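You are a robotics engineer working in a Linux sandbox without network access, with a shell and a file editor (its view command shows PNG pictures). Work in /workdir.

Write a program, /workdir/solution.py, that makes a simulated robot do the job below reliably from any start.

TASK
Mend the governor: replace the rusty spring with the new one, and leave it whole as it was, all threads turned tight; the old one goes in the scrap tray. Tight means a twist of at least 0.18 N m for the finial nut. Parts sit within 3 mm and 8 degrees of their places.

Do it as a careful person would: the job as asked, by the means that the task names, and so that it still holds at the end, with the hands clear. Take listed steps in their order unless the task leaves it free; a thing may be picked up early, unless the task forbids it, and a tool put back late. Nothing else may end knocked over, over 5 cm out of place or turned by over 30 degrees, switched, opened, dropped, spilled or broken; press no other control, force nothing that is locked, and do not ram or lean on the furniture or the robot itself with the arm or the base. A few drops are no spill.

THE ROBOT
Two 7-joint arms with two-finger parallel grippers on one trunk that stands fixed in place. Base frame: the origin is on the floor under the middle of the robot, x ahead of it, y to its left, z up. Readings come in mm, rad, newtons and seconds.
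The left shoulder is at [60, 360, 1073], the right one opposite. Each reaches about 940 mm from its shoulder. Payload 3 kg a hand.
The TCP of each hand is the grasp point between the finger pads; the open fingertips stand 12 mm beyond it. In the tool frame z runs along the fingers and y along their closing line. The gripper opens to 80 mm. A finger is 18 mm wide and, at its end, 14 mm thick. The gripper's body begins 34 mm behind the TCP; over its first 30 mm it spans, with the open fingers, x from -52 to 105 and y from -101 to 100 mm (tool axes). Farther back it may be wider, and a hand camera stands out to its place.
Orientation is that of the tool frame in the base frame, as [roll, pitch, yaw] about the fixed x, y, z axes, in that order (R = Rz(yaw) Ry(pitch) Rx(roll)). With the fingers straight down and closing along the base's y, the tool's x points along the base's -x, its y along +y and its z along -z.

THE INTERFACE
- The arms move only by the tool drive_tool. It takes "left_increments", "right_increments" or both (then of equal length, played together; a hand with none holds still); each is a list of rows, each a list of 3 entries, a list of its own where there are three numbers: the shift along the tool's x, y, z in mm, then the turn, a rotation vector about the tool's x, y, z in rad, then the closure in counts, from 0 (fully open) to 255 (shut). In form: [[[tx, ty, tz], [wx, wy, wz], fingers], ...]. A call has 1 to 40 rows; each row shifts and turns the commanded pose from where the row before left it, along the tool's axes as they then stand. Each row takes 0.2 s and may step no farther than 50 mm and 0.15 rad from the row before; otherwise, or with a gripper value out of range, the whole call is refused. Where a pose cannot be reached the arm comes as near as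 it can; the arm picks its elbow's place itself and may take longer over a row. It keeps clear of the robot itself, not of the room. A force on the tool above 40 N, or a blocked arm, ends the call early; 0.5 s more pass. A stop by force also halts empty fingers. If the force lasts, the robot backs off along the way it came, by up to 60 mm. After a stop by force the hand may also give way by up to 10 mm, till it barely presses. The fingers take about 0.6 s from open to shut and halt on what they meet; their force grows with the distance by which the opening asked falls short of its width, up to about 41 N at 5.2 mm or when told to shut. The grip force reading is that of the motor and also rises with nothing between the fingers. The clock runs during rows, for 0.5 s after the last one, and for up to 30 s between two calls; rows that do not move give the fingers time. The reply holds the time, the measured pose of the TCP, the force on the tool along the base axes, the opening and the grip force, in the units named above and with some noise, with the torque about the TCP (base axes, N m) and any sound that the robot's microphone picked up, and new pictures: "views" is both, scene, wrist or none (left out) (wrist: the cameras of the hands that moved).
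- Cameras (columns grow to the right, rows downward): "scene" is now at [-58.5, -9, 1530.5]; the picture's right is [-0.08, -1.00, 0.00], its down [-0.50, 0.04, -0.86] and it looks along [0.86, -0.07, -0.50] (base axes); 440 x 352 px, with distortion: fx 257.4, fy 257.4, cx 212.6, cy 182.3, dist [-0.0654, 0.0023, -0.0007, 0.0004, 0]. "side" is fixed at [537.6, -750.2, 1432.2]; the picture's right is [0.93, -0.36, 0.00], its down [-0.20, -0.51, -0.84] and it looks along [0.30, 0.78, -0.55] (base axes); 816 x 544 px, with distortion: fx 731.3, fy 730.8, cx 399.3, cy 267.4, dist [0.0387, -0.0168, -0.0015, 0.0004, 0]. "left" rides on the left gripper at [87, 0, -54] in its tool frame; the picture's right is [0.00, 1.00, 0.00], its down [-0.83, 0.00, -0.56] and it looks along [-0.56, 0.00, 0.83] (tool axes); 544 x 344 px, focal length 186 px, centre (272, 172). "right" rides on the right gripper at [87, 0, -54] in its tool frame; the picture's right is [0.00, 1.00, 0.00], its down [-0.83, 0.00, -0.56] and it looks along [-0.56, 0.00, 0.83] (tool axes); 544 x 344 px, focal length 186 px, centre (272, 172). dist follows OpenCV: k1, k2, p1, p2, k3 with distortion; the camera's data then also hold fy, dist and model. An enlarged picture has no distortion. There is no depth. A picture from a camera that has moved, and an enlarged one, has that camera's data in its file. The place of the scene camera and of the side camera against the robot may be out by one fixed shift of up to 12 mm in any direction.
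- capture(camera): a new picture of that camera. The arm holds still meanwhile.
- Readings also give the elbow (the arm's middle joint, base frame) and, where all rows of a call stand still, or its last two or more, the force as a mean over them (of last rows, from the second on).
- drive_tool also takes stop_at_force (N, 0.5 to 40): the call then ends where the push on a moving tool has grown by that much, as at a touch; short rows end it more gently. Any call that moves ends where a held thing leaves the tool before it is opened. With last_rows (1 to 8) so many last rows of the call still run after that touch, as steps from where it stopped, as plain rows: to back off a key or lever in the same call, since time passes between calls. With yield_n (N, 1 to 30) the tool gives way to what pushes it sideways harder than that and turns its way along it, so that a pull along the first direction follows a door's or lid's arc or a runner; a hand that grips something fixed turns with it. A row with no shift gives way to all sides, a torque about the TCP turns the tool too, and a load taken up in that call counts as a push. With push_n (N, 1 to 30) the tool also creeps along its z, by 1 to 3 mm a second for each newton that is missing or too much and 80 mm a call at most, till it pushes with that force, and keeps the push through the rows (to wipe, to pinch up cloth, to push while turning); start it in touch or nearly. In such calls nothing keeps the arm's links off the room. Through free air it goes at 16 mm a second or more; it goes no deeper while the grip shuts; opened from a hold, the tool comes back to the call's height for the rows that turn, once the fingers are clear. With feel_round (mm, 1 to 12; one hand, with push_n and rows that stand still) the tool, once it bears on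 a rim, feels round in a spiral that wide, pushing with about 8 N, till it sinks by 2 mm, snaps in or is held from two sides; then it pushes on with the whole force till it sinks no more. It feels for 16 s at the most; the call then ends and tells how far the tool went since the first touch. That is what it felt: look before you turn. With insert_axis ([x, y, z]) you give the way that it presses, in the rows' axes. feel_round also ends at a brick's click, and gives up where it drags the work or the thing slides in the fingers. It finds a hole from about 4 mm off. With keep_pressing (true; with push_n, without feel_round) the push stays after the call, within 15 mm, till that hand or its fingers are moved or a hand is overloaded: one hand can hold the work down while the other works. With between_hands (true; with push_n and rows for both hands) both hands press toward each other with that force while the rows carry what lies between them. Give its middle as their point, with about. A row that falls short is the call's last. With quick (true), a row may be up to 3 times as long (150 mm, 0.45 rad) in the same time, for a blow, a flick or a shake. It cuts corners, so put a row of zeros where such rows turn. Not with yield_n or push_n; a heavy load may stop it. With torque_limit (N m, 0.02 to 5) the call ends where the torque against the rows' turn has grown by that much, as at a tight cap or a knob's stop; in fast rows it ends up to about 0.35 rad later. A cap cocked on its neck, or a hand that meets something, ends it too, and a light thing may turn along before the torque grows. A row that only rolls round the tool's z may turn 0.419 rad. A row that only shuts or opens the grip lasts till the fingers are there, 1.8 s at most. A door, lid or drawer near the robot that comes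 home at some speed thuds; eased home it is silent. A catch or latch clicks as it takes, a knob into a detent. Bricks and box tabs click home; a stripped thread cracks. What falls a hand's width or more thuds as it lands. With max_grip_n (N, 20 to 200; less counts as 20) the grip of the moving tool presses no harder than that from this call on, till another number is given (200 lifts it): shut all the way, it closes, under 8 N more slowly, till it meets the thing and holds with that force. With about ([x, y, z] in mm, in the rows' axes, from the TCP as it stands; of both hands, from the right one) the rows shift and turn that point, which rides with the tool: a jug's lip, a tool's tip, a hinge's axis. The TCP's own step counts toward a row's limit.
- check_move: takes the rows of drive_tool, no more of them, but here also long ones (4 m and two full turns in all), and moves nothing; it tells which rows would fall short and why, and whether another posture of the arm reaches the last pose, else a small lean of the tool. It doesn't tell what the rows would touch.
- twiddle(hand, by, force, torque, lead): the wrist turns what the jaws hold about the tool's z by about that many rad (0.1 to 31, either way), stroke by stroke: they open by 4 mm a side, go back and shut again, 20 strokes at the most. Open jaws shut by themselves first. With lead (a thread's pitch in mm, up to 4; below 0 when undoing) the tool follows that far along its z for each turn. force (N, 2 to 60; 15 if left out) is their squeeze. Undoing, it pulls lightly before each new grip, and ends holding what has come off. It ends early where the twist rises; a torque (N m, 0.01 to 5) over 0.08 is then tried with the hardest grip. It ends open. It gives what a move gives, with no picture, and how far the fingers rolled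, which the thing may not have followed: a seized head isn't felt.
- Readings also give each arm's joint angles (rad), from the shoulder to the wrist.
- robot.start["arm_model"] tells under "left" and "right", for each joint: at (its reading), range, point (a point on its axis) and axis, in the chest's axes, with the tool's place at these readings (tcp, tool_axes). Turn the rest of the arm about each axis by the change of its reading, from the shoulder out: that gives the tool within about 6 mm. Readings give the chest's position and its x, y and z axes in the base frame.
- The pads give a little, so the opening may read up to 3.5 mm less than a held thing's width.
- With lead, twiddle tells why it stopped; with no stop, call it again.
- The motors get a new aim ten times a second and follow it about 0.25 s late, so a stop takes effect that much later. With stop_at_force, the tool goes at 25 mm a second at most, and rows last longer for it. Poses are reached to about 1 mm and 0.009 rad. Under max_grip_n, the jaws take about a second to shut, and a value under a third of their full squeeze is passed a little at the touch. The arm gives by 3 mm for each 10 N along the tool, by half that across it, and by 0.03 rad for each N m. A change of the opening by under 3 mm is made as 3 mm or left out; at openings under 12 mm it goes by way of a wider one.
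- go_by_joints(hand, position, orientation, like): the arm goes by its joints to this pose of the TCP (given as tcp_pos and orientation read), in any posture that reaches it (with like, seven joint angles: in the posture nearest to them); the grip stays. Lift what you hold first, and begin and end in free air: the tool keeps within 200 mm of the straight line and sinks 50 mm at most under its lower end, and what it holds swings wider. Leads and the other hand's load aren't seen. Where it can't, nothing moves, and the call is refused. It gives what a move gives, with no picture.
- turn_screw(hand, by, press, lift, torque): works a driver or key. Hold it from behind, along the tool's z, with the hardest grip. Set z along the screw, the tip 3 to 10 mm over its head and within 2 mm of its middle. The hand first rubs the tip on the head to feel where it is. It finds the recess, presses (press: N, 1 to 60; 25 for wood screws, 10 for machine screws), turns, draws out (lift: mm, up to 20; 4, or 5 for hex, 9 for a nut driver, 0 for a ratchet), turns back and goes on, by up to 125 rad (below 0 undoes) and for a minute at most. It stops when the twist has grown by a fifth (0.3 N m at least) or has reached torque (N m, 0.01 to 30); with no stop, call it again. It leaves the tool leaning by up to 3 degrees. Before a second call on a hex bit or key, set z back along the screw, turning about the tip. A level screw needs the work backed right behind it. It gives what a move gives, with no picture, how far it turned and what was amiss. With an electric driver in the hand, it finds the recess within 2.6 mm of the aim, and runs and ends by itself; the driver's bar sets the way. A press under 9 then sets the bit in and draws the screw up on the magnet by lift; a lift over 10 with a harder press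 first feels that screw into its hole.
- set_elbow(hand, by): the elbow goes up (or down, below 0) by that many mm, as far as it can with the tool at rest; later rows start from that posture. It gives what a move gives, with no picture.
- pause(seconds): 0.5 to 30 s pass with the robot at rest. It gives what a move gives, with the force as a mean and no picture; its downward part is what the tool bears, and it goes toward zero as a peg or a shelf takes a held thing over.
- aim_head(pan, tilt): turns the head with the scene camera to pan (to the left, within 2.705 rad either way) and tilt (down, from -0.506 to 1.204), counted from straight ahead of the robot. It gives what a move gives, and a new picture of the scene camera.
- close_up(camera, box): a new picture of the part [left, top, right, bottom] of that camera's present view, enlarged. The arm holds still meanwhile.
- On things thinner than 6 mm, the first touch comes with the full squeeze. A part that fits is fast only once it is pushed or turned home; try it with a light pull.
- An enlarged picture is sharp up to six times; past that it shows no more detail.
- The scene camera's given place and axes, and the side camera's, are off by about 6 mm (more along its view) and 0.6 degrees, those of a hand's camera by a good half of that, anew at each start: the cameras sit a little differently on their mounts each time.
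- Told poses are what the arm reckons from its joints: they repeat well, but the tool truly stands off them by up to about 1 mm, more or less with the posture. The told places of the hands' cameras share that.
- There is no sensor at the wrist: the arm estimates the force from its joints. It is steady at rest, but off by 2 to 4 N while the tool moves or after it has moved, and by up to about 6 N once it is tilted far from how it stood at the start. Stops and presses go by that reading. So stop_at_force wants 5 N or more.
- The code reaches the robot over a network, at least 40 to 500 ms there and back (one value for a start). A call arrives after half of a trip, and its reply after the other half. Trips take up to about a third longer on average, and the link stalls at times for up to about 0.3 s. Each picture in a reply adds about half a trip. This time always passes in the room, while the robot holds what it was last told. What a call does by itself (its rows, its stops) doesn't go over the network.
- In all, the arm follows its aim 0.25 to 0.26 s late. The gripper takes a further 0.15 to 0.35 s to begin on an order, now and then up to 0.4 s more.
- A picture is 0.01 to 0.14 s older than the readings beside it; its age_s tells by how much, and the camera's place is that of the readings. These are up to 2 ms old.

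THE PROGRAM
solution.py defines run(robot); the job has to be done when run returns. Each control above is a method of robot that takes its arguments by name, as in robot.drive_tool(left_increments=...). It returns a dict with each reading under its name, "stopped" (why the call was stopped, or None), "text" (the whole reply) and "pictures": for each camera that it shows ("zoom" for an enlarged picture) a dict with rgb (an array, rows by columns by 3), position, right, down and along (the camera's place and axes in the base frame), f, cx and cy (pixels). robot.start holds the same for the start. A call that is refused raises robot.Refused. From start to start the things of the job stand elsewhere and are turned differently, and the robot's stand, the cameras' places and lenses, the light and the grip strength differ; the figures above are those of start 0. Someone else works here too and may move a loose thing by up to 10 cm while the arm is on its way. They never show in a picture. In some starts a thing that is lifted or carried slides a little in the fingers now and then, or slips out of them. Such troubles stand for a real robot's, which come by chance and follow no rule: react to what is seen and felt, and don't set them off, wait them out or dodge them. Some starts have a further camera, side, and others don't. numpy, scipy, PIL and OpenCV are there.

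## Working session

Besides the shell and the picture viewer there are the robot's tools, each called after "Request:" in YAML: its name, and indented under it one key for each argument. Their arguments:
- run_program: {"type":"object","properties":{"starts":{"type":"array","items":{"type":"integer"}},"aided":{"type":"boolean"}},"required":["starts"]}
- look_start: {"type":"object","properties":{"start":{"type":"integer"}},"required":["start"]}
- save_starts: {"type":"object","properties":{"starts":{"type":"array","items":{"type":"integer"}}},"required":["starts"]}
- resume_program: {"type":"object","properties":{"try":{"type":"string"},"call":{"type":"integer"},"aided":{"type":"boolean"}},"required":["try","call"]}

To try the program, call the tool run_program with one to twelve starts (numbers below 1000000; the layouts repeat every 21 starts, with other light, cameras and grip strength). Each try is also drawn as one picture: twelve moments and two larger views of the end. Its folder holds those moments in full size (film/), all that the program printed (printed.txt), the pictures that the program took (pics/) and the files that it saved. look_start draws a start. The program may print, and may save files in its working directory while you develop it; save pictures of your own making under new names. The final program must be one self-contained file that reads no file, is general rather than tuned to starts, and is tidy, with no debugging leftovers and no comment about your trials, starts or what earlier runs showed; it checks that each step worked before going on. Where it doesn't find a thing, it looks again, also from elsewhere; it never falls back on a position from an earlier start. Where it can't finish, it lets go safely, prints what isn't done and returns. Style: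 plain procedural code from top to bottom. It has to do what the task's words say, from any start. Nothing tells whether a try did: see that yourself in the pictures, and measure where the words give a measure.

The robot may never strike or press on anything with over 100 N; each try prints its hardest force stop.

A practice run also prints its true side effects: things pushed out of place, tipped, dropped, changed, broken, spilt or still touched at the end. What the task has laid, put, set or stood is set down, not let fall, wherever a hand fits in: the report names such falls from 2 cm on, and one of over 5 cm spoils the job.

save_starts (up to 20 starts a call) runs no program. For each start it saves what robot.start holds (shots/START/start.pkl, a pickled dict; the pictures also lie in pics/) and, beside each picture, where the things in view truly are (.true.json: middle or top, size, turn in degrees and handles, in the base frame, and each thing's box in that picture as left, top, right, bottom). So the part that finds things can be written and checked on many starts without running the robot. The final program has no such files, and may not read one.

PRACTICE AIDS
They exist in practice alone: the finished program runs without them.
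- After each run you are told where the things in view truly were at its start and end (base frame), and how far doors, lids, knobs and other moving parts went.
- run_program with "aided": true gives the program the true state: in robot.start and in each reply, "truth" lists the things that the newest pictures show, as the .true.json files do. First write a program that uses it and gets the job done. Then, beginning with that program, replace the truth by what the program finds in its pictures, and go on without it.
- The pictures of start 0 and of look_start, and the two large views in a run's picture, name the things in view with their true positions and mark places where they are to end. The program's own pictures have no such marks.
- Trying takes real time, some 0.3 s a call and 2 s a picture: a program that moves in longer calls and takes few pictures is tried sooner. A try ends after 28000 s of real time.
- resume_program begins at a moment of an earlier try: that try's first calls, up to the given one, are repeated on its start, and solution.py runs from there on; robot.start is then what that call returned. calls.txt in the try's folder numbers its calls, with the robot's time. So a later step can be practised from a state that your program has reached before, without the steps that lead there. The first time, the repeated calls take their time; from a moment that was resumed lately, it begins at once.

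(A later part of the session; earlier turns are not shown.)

View /workdir/v/a.png

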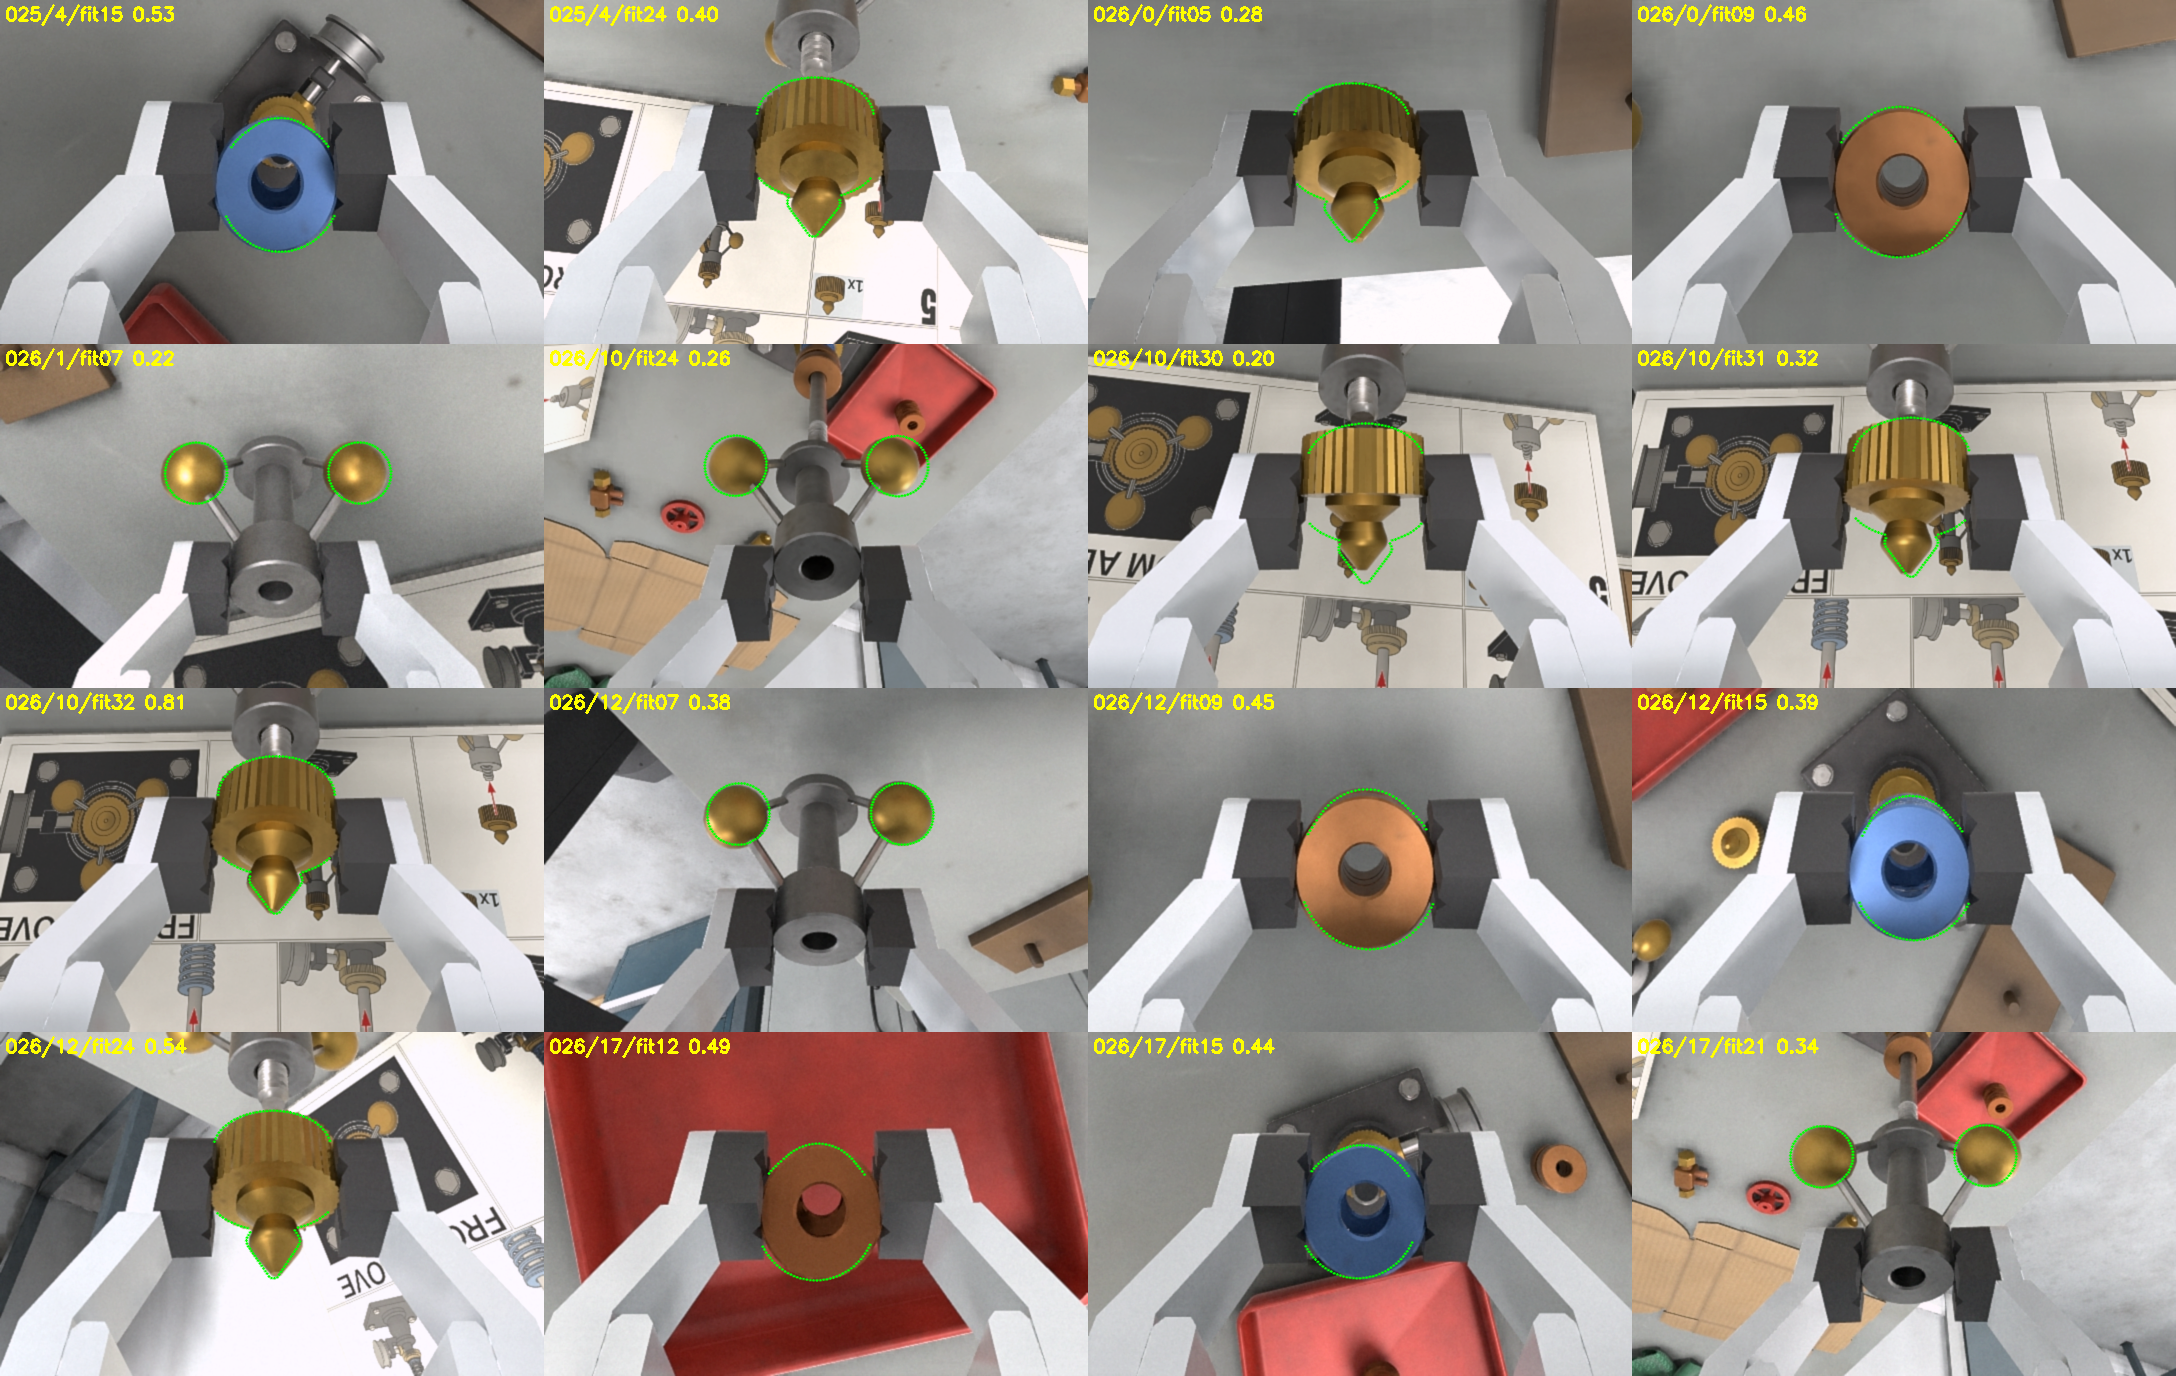

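```bash
cd /workdir; ls dev dev/src; wc -l dev/src/*; cat dev/mk.sh; cat dev/src/10_head.py dev/src/20_geom.py dev/src/30_arm.py
```

```text
dev:
col.py
dbg.py
fake.py
grid.py
ik0.py
last.sh
lib0.py
list.py
mk.sh
mont.py
off.py
s1.py
show.sh
src
src_v0
t1.py
t10.py
t11.py
t2.py
t3.py
t4.py
t5.py
t6.py
t7.py
t8.py
t9.py
t_bare.py
t_coarse.py
t_dim.py
t_dims.py
t_dump.py
t_fits.py
t_gov.py
t_hand.py
t_map.py
t_ortho.py
t_plan.py
t_s0.py
t_search.py
t_search2.py
t_search3.py
tile.py
vis.py

dev/src:
10_head.py
20_geom.py
30_arm.py
35_model.py
40_vision.py
42_fit.py
44_map.py
50_motion.py
55_look.py
60_steps.py
   39 dev/src/10_head.py
   49 dev/src/20_geom.py
  121 dev/src/30_arm.py
   96 dev/src/35_model.py
   63 dev/src/40_vision.py
  132 dev/src/42_fit.py
  108 dev/src/44_map.py
  163 dev/src/50_motion.py
  202 dev/src/55_look.py
  338 dev/src/60_steps.py
 1311 total
#!/bin/bash
cd /workdir
if [ "$1" = final ]; then cat dev/src/*.py > solution.py; else cat dev/src/*.py dev/dbg.py "$@" > solution.py; fi
python -m py_compile solution.py && (python -m pyflakes solution.py 2>/dev/null || true)
"""Mends the governor: the rusty spring comes out, the new one goes in, the nut is turned tight.

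Lengths are in mm, forces in N. A pose is a 4x4 matrix in the base frame. A part's own frame
has its origin in the middle of its foot and z along its bore.
"""
from itertools import chain, islice, product
from types import SimpleNamespace

import cv2
import numpy as np
from scipy import ndimage
from scipy.spatial import cKDTree
from scipy.spatial.transform import Rotation

UP = np.array([0.0, 0.0, 1.0])

# The things of the job. seat: the height of the foot over the bench when assembled; radius: where
# the fingers take it; period: the turn after which it looks the same; rests: the tilts at which it
# can lie; grips: the hand's tilt against the bore, the height taken, and how far the hand stays back.
SPRING_GRIPS = [(50, 25, 0), (57, 25, 0), (80, 18, 7), (70, 19, 7), (90, 18, 7), (60, 19, 7), (50, 19, 7),
                (0, 25, 0), (12, 25, 0), (-12, 25, 0), (22, 25, 0), (-22, 25, 0), (35, 25, 0)]
THINGS = {
    "rusty spring": SimpleNamespace(colour="copper", seat=72, length=27, radius=10.8, period=0, rests=(0, 90),
                                    grips=SPRING_GRIPS),
    "new spring": SimpleNamespace(colour="blue", seat=72, length=27, radius=10.8, period=0, rests=(0, 90),
                                  grips=SPRING_GRIPS),
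    "sleeve": SimpleNamespace(colour="copper", seat=100, length=20, radius=12.8, period=0, rests=(0, 90),
                              grips=[(48, 20, 0), (80, 11, 5), (65, 12, 5), (48, 13, 6), (0, 18, 0), (25, 18, 0)]),
    "head": SimpleNamespace(colour="brass", seat=120, length=52, radius=12.0, period=120, rests=(0, 70, 110, 180),
                            grips=[(0, 53, 0), (25, 51, 0), (50, 49, 2), (70, 48, 4)]),
    "nut": SimpleNamespace(colour="brass", seat=172, length=26, radius=13.5, period=0, rests=(0, 90, 120),
                           grips=[(0, 14, 0), (20, 12, 3), (42, 8, 7), (80, 6, 5)]),
    "tray": SimpleNamespace(colour="red", length=23, radius=65.0, period=180, rests=(0,)),
}
SPINDLE_TIP = 182       # over the bench
PITCH, THREAD = 1.25, 7   # of the nut's thread, and how far the nut goes down it
TWIST = 0.25            # N m
HOVER = 45              # the hand stands back by this much for its last look at a part
HUES = {"brass": (30, 52), "copper": (12, 31), "warm": (14, 52), "red": (-14, 12), "blue": (200, 232)}


# ---------------------------------------------------------------- geometry

def pose_at(place=(0, 0, 0), turn=(0, 0, 0)):
    pose = np.eye(4)
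    pose[:3, :3] = Rotation.from_rotvec(turn).as_matrix()
    pose[:3, 3] = place
    return pose


def carried(pose, points):
    """The points of a thing that stands at this pose."""
    return points @ pose[:3, :3].T + pose[:3, 3]


def shifted(pose, shift):
    moved = pose.copy()
    moved[:3, 3] += shift
    return moved


def hand_pose(place, heading, tilt):
    """The tool with its camera toward the heading and its fingers leaning that way (degrees)."""
    turned = pose_at(place, UP * np.radians(heading))
    return turned @ pose_at(turn=(0, -np.radians(tilt), 0)) @ pose_at(turn=(np.pi, 0, 0))


def leaning(axis):
    """The shortest turn that takes the vertical to this axis."""
    normal = np.cross(UP, axis)
    return normal / (np.linalg.norm(normal) + 1e-12) * np.arctan2(np.linalg.norm(normal), axis[2])


def bearing(vectors):
    return np.arctan2(vectors[..., 1], vectors[..., 0])


def wrapped(angle, period=2 * np.pi):
    return (angle + period / 2) % period - period / 2


def ring(radius, height, count=24):
    angles = np.arange(count) * 2 * np.pi / count
    return np.column_stack([radius * np.cos(angles), radius * np.sin(angles), np.full(count, height)])


def lattice(*axes):
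    return np.stack(np.meshgrid(*axes, indexing="ij"), axis=-1).astype(float)


# ---------------------------------------------------------------- the arm, and what it could hit

# The hand without its fingers, as boxes in the tool frame: lowest corner, highest corner.
HAND_BOXES = np.array([
    [[-21, -102, -45], [21, 102, -35]],
    [[-24, -102, -65], [24, 102, -45]],
    [[-28, -102, -90], [28, 102, -65]],
    [[-32, -102, -120], [32, 102, -90]],
    [[-52, -18, -84], [0, 18, -48]],
    [[29, -8, -100], [58, 8, -78]],
    [[58, -8, -90], [83, 8, -70]],
    [[77, -13, -72], [90, 13, -59]],
    [[85, -13, -85], [101, 13, -53]],
    [[98, -13, -77], [111, 13, -64]],
], float)
CORNERS = np.array(list(product((0, 1), repeat=3)))


def finger_boxes(opening):
    half = opening / 2
    boxes = np.array([[[-9, half, -8], [9, half + 14, 12]], [[-11, half, -34], [11, half + 24, -8]]])
    return np.concatenate([boxes, np.sort(boxes * [1, -1, 1], axis=1)])


def box_corners(boxes):
    return boxes[:, CORNERS, [0, 1, 2]]


def arm_model(start, hand):
    """The joints' axes and the tool at the start readings, in the base frame."""
    model = start["arm_model"][hand]
    chest = pose_at(start["chest position"])
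    chest[:3, :3] = np.transpose(start["chest axes"])
    tool = pose_at(model["tcp"])
    tool[:3, :3] = np.transpose(model["tool_axes"])
    axes = np.array(model["axis"]) @ chest[:3, :3].T
    return SimpleNamespace(at=np.array(model["at"]), limits=np.array(model["range"]), tool=chest @ tool, closure=0,
                           points=carried(chest, np.array(model["point"])),
                           axes=axes / np.linalg.norm(axes, axis=1, keepdims=True))


def arm_chain(arm, joints):
    """Tool poses, joint places and joint axes for rows of joint angles."""
    moved = np.tile(np.eye(4), (len(joints), 1, 1))
    points, axes = [], []
    for point, axis, angle in zip(arm.points, arm.axes, (joints - arm.at).T):
        points.append(moved[:, :3, :3] @ point + moved[:, :3, 3])
        axes.append(moved[:, :3, :3] @ axis)
        step = np.tile(np.eye(4), (len(joints), 1, 1))
        step[:, :3, :3] = Rotation.from_rotvec(np.outer(angle, axis)).as_matrix()
        step[:, :3, 3] = point - step[:, :3, :3] @ point
        moved = moved @ step
    return moved @ arm.tool, np.stack(points, 1), np.stack(axes, 1)


def postures(arm, poses, joints, rounds=30, easing=0.7):
    """Joint angles for tool poses, found from the given ones, and how much room they leave (rad)."""
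    middle, half = arm.limits.mean(1), np.ptp(arm.limits, axis=1) / 2
    for turn in range(rounds):
        tools, points, axes = arm_chain(arm, joints)
        twist = Rotation.from_matrix(poses[:, :3, :3] @ tools[:, :3, :3].transpose(0, 2, 1)).as_rotvec()
        error = np.hstack([(poses[:, :3, 3] - tools[:, :3, 3]) / 300, twist])
        rates = np.dstack([np.cross(axes, tools[:, None, :3, 3] - points) / 300, axes])
        inverse = rates @ np.linalg.inv(rates.transpose(0, 2, 1) @ rates + 1e-3 * np.eye(6))
        ease = -0.3 * ((joints - middle) / half) ** 9 - 0.1 * joints * [0, 0, 1, 0, 0, 0, 0]
        ease *= turn < easing * rounds
        step = ease + np.einsum("nij,nj->ni", inverse, error - np.einsum("nij,ni->nj", rates, ease))
        step *= np.minimum(1, 0.4 / (np.abs(step).max(1, keepdims=True) + 1e-9))
        joints = np.clip(joints + step, *arm.limits.T)
    room = (half - np.abs(joints - middle)) - [0, 0, 0, 0.45, 0, 0, 0]
    return joints, np.where(np.linalg.norm(error, axis=1) < 0.005, room.min(1), -1.0)


def natural_postures(arm, poses):
    """The same with the elbow up: the start posture, swung toward each pose and rolled to it."""
    swing = bearing(poses[:, :3, 3] - arm.points[0]) - bearing(arm.tool[:3, 3] - arm.points[0])
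    roll = np.array([spin_of(pose) for pose in poses]) - spin_of(arm.tool) - swing
    joints = np.tile(arm.at, (len(poses), 1))
    joints[:, 0] += swing * np.sign(arm.axes[0, 2])
    middle = arm.limits[6].mean()
    joints[:, 6] = middle + wrapped(joints[:, 6] + roll * np.sign(arm.axes[6, 2]) - middle)
    return postures(arm, poses, joints)


def spin_of(pose):
    """The heading that the tool's x would have with the fingers brought straight down."""
    x_axis = Rotation.from_rotvec(-leaning(-pose[:3, 2])).apply(pose[:3, 0])
    return bearing(x_axis)


def box_gap(boxes, balls):
    outside = np.maximum(boxes[:, None, 0] - balls[:, :3], balls[:, :3] - boxes[:, None, 1])
    return (np.linalg.norm(np.maximum(outside, 0), axis=2) - balls[:, 3]).min(initial=99.0)


def rod_gap(start, end, radius, balls):
    along = np.clip((balls[:, :3] - start) @ (end - start) / ((end - start) @ (end - start)), 0, 1)
    distance = np.linalg.norm(balls[:, :3] - start - np.outer(along, end - start), axis=1)
    return (distance - balls[:, 3]).min(initial=199.0) - radius


def clearances(job, pose, joints, opening, solids):
    """How far fingers, hand and forearm stay beyond their safety margins; below 0 is too near."""
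    def near(balls):
        local = np.column_stack([carried(np.linalg.inv(pose), balls[:, :3]), balls[:, 3]])
        return local[(np.abs(local[:, :3] - [30, 0, -55]) < [125, 145, 110]).all(1)]

    def over_bench(boxes):
        return carried(pose, box_corners(boxes))[..., 2].min() - job.bench

    fingers, things = finger_boxes(opening), near(solids)
    _, (points,), (axes,) = arm_chain(job.arm, joints[None])
    wrist, flange = points[5], carried(pose, np.array([[0, 0, -130.0], [0, 0, -240.0]]))
    rods = [(flange[0], flange[1], 47), (points[6], wrist, 50), (wrist, points[3], 62),
            (wrist - 80 * axes[5], wrist + 80 * axes[5], 50)]
    return np.array([box_gap(fingers, things) - 1.5, 10 * (over_bench(fingers) - 1),
                     box_gap(HAND_BOXES, things) - 3, box_gap(HAND_BOXES, near(job.clutter)) - 3,
                     over_bench(HAND_BOXES) - 6, min(rod_gap(*rod, solids) for rod in rods) - 3,
                     min(min(rod[0][2], rod[1][2]) - rod[2] for rod in rods) - job.bench - 20])
```

```bash
cd /workdir; cat dev/src/35_model.py dev/src/40_vision.py dev/src/42_fit.py
```

```text
# ---------------------------------------------------------------- the things on the bench

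BALL_CENTRES = ring(28.0, 20.0, 3) * [-1, 1, 1]      # of the head, whose x axis points between two balls
BALL_RADIUS = 9.1
BOLTS = lattice([-39, 39], [-29, 29], [11]).reshape(-1, 3)
TRAY = np.array([50.5, 65.2, 23.0])                  # half width, half length, height


def drum(radius, bottom, top):
    return np.vstack([ring(radius, bottom, 48), ring(radius, top, 48)])


def globe(centre, radius):
    return centre + np.vstack([ring(radius * np.cos(a), radius * np.sin(a)) for a in np.linspace(-1.45, 1.45, 13)])


def shape_of(name):
    """The convex pieces that have the thing's colour, and its other pieces."""
    if name == "tray":
        corners = lattice([-1, 1], [-1, 1], [0]).reshape(-1, 1, 3)
        rims = [corners * (TRAY - 9) + ring(radius, height) for radius, height in ((8, 0), (9, TRAY[2]))]
        return [np.reshape(rims, (-1, 3))], []
    if name == "head":
        hubs = [drum(13, 0, 6), drum(7, 6, 40), drum(12, 40, 52)]
        return [globe(centre, BALL_RADIUS) for centre in BALL_CENTRES], hubs
    if name == "nut":
        return [drum(13.3, 0, 11), np.vstack([ring(3, 16), ring(5.1, 20), ring(0.8, 26)])], [drum(8, 11, 13)]
    return [drum(THINGS[name].radius, 0, THINGS[name].length)], []


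def middle_of(name, pose):
    return carried(pose, UP * THINGS[name].length / 2)


def lowest_of(name, pose):
    return carried(pose, np.vstack(sum(shape_of(name), [])))[:, 2].min()


def resting(name, spot, heading, tilt):
    """The pose of a thing that rests on the spot, tilted toward the heading (degrees)."""
    pose = pose_at(turn=UP * np.radians(heading)) @ pose_at(turn=(0, np.radians(tilt), 0))
    return shifted(pose, spot - [*middle_of(name, pose)[:2], lowest_of(name, pose)])


def seat_of(job, name):
    """The part's pose in the whole governor."""
    return job.stand @ pose_at(UP * THINGS[name].seat, UP * np.radians(30))


def alike(name, pose):
    """The poses in which the part would take up the same room, its bore pointing the same way."""
    return [pose @ pose_at(turn=UP * np.radians(angle)) for angle in range(0, 360, THINGS[name].period or 10)]


def on_spindle(job, pose):
    return np.linalg.norm((pose - job.stand)[:2, 3]) < 8 and pose[2, 3] > job.bench + 60


def balls_at(points, radius):
    points = np.reshape(points, (-1, 3))
    return np.column_stack([points, np.full(len(points), radius)])


def solid_of(name, pose):
    if name == "tray":
        grid = lattice(np.linspace(-1, 1, 15), np.linspace(-1, 1, 19), [1]) * (TRAY - [3, 3, 1])
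        return balls_at(carried(pose, np.vstack([*grid[[0, -1], :, 0], *grid[:, [0, -1], 0]])), 3.0)
    part = THINGS[name]
    heights = np.arange(4, 14 if name == "nut" else part.length, 6.0)
    rim = np.vstack([ring(part.radius - 4, height, 8) for height in heights])
    balls = [balls_at(carried(pose, rim), 4.0), balls_at(carried(pose, UP * (part.length - 5)), 5.0)]
    if name == "head":
        balls.append(balls_at(carried(pose, BALL_CENTRES), BALL_RADIUS))
    return np.vstack(balls)


def stand_solid(stand):
    """Base plate, bolts, pedestal, gear, pulley and spindle; the stand's x points at the pulley."""
    pulley = np.vstack([ring(13, reach, 10)[:, [2, 0, 1]] + 53 * UP for reach in (48, 55)])
    pedestal = np.vstack([ring(*level, 14) for level in ((17, 9), (14, 26), (13, 36), (13, 46), (12, 67))])
    shapes = [(lattice(np.linspace(-44, 44, 15), np.linspace(-34, 34, 12), [4]), 4), (pedestal, 5),
              (BOLTS - 2 * UP, 6), (lattice([20, 32], [0], [40, 53]), 10), (pulley, 6),
              (lattice([0], [0], np.arange(72, SPINDLE_TIP - 3, 3)), 4)]
    return np.vstack([balls_at(carried(stand, points), radius) for points, radius in shapes])


def solids(job, *without):
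    """All that is known to stand on the bench, as rows of x, y, z and radius."""
    loose = [solid_of(name, pose) for name, pose in job.places.items() if name not in without]
    return np.vstack([job.tall, stand_solid(job.stand), *loose])


def gap_between(balls, others):
    return (np.linalg.norm(balls[:, None, :3] - others[:, :3], axis=2) - balls[:, 3:] - others[:, 3]).min(initial=99.0)


# ---------------------------------------------------------------- pictures

def colour_cast(rgb):
    """Bench, floor and walls are grey, so the commonest colour is the camera's own cast."""
    colours = rgb.reshape(-1, 3) + 1.0
    return np.median(colours / colours.mean(1, keepdims=True), axis=0)


def view_of(picture, cast=None, mount=np.eye(4)):
    """A picture with its camera's pose, which mount corrects, and its colours made neutral."""
    pose = pose_at(picture["position"])
    axes = np.column_stack([picture["right"], picture["down"], picture["along"]])
    pose[:3, :3] = Rotation.from_matrix(axes).as_matrix()
    cast = colour_cast(picture["rgb"]) if cast is None else cast
    rgb = cv2.GaussianBlur((picture["rgb"] / cast / 255).astype(np.float32), (0, 0), 0.6)
    return SimpleNamespace(told=pose, pose=pose @ mount, rgb=rgb, cast=cast, covers=[], f=picture["f"],
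                           centre=np.array([picture["cx"], picture["cy"]]), dist=picture.get("dist", (0, 0)))


def pixels(view, points):
    local = (points - view.pose[:3, 3]) @ view.pose[:3, :3]
    flat = local[..., :2] / np.maximum(local[..., 2:], 1.0)
    square = np.minimum((flat ** 2).sum(-1, keepdims=True), 2.0)
    return flat * (1 + view.dist[0] * square + view.dist[1] * square ** 2) * view.f + view.centre


def sampled(image, places, outside=0.0):
    flat = places.reshape(-1, 2)
    values = ndimage.map_coordinates(image, [flat[:, 1], flat[:, 0]], order=1, cval=outside)
    return values.reshape(places.shape[:-1])


def tint(view, colour):
    """How much each pixel is of this colour, from 0 to 1."""
    hsv = cv2.cvtColor(view.rgb + 0.02, cv2.COLOR_RGB2HSV)
    low, high = HUES[colour]
    off = np.abs(wrapped(hsv[..., 0] - (low + high) / 2, 360)) - (high - low) / 2
    return np.clip(1 - off / 6, 0, 1) * np.clip((hsv[..., 1] - 0.15) / 0.35, 0, 1)


def spot_governor(views):
    """The foot of the likeliest brass and copper column on a dark pedestal, and how likely it is."""
    step = 7
    grid = lattice(np.arange(250, 1000, step), np.arange(-550, 550, step), np.arange(650, 1060, step))
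    feet = grid[:, :, :-30]

    def layer(volume, bottom, top):
        slices = [volume[:, :, k:k + feet.shape[2]] for k in range(bottom // step, top // step + 1)]
        return np.maximum(np.mean(slices, axis=0), 0)

    def blurred(image, sigma):
        return cv2.GaussianBlur(image, (0, 0), sigma)

    total = 0
    for view in views:
        warm, grey, places = tint(view, "warm"), view.rgb.mean(2) + 0.01, pixels(view, grid)
        column = sampled(blurred(warm, 1) - blurred(warm, 10), places)
        dark = sampled(np.clip(1 - blurred(grey, 1) / blurred(grey, 15), -0.3, 0.5) * (1 - warm), places)
        score = np.cbrt(layer(dark, 0, 42) * layer(column, 70, 119) * layer(column, 175, 189))
        total = total + ndimage.uniform_filter(ndimage.maximum_filter(score, 3), 3)
    return feet[np.unravel_index(total.argmax(), total.shape)], total.max()


# ---------------------------------------------------------------- laying models over pictures

def sight(view, colour, pieces, covers):
    """A model to be found in a view: its convex pieces of this colour, and those that may hide them."""
    layers = np.dstack([tint(view, colour), view.rgb]).astype(np.float32)
    return SimpleNamespace(view=view, layers=layers, pieces=pieces, covers=covers)


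def outline(seen, pose):
    """Points of the model that lie on its free outline in the picture, and the outward normals there."""
    shapes = [carried(pose, piece) for piece in seen.pieces + seen.covers] + seen.view.covers
    hulls = []
    for shape in shapes:
        flat = pixels(seen.view, shape)
        order = cv2.convexHull(flat.astype(np.float32), returnPoints=False).ravel()
        sides = flat[np.roll(order, -1)] - flat[order]
        lengths = np.linalg.norm(sides, axis=1) + 1e-9
        hulls.append((order, flat[order], sides[:, ::-1] * [1, -1] / lengths[:, None], lengths))
    points, normals = [], []
    for piece, (order, _, outward, lengths) in zip(seen.pieces, hulls):
        run = np.concatenate([[0], np.cumsum(lengths)])
        stops = np.linspace(0, run[-1], int(np.clip(run[-1] / 3, 24, 120)), endpoint=False)
        along = np.column_stack([np.interp(stops, run, column) for column in piece[np.append(order, order[0])].T])
        places = pixels(seen.view, carried(pose, along))
        free = ((places > 3) & (places < np.array(seen.layers.shape[1::-1]) - 4)).all(1)
        for other, corners, sides, _ in hulls:
            if other is not order:
                free &= (places @ sides.T - (corners * sides).sum(1)).max(1) > 1.5
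        points.append(along[free])
        normals.append(outward[np.searchsorted(run, stops, "right") - 1][free])
    return np.vstack(points), np.vstack(normals)


def edges(seen, places, normals, reach):
    """For each place the offset of the best edge along its normal (pixels), and how clear that edge is."""
    step = max(0.6, reach / 12)
    count = int(reach / step) + 4
    offsets = np.arange(-count, count + 1) * step
    lines = (places[:, None] + offsets[:, None] * normals[:, None]).astype(np.float32)
    profiles = cv2.remap(seen.layers, lines[..., 0], lines[..., 1], cv2.INTER_LINEAR, borderMode=cv2.BORDER_REPLICATE)
    drop = ndimage.correlate1d(profiles, [0.2, 0.4, 0.4, 0, -0.4, -0.4, -0.2], axis=1)[:, 3:-3]
    contrast = np.linalg.norm(drop[..., 1:], axis=2) / (profiles[:, 3:-3, 1:].mean(2).mean(1, keepdims=True) + 0.2)
    strength = np.maximum(drop[..., 0] + 0.5 * np.tanh(contrast), 0)
    best = (strength * np.exp(-0.4 * (offsets[3:-3] / reach) ** 2))[:, 1:-1].argmax(1) + 1
    before, peak, after = (strength[np.arange(len(best)), best + k] for k in (-1, 0, 1))
    fraction = np.clip(0.5 * (after - before) / np.maximum(2 * peak - before - after, 1e-6), -1, 1)
    return offsets[3:-3][best] + fraction * step, peak


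def fit(sights, place, spread, reaches):
    """The state for which the outlines lie on edges, sought within each reach (mm) in turn.

    place(state, view) gives the model's pose. The state begins as zeros, and spread says how far
    each entry may be expected to move. Returns it with the share of the outlines that was found.
    """
    free = np.diag(spread)[np.flatnonzero(spread)]
    units, found = np.zeros(len(free)), 0.0
    for reach in reaches:
        errors, rates, weights, slack = [], [], [], []
        for seen in sights:
            view, state = seen.view, units @ free
            pose = place(state, view)
            points, normals = outline(seen, pose)
            if len(points) < 5:
                continue
            places = pixels(view, carried(pose, points))
            scale = view.f / max((carried(pose, points.mean(0)) - view.pose[:3, 3]) @ view.pose[:3, 2], 20)
            offsets, strength = edges(seen, places, normals, max(reach * scale, 2.0))
            nudged = [pixels(view, carried(place(state + nudge, view), points)) for nudge in free / 100]
            rates.append(((np.array(nudged) - places) * normals).sum(2).T * 100 / scale)
            errors.append(offsets / scale)
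            weights.append(np.clip(strength / 0.5, 0, 1) ** 2)
            slack.append(np.full(len(points), 0.3 + 0.5 / scale))
        if not errors:
            return units @ free, 0.0
        errors, rates, weights, slack = (np.concatenate(rows) for rows in (errors, rates, weights, slack))
        step = np.zeros(len(units))
        for width in (1.0, 0.5, 0.25, 0.15):
            trust = weights / (1 + ((errors - rates @ step) / np.maximum(width * reach, slack / 2)) ** 2) ** 2
            trust = trust / (4 * slack) ** 2
            step = np.linalg.solve(rates.T * trust @ rates + np.eye(len(units)), rates.T * trust @ errors - units)
        units += step
        found = np.mean((np.abs(errors - rates @ step) < slack) * weights)
    return units @ free, found


def best_pose(name, views, guesses, spread, axes=np.eye(3)):
    """The thing's pose near one of the guesses that suits the views best, and how well it does.

    spread is that of its shifts along the axes and of its turns about them.
    """
    sights = [sight(view, THINGS[name].colour, *shape_of(name)) for view in views]

    def refined(guess, reaches):
        def place(state, view=None):
            pivot = pose_at(middle_of(name, guess))
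            return pivot @ pose_at(axes @ state[:3], axes @ state[3:]) @ shifted(guess, -pivot[:3, 3])

        state, found = fit(sights, place, spread, reaches)
        return place(state), found

    size = 2 if name == "tray" else 1
    rough = sorted((refined(guess, (8 * size, 5 * size, 3 * size)) for guess in guesses), key=lambda trial: -trial[1])
    return max((refined(pose, (3, 2, 1.5, 1)) for pose, _ in rough[:3]), key=lambda trial: trial[1])


def rough_governor(views, foot):
    """The governor's foot near this one and the turn of its head, from where the views show brass."""
    grid = foot + lattice(np.arange(-24, 25, 3), np.arange(-24, 25, 3), np.arange(-45, 46, 4)).reshape(-1, 3)
    images = [cv2.GaussianBlur(tint(view, "brass"), (0, 0), 3) for view in views]

    def brass(offset):
        return np.mean([sampled(image, pixels(view, grid + offset)) for view, image in zip(views, images)], axis=0)

    yaws = np.radians(np.arange(0, 120, 6))
    heads = [pose_at(UP * THINGS["head"].seat, UP * yaw) for yaw in yaws]
    scores = [np.prod([brass(ball) for ball in carried(head, BALL_CENTRES)], axis=0) for head in heads]
    turn, cell = np.unravel_index(np.argmax(scores * brass(UP * SPINDLE_TIP)), (len(yaws), len(grid)))
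    return pose_at(grid[cell], UP * (yaws[turn] - np.radians(30)))


def fit_with_camera(views, colour, pieces, covers, pose, spread):
    """Fits a model's place and yaw together with the camera's true seat on the hand."""
    def place(state, view):
        camera = view.told @ pose_at(state[4:7], state[7:])
        return view.pose @ np.linalg.inv(camera) @ pose @ pose_at(state[:3], UP * state[3])

    sights = [sight(view, colour, pieces, covers) for view in views]
    state, found = fit(sights, place, [*spread, 4, 4, 4, 0.005, 0.005, 0.005], (9, 7, 5, 3, 2, 1, 1))
    return pose @ pose_at(state[:3], UP * state[3]), pose_at(state[4:7], state[7:]), found
```

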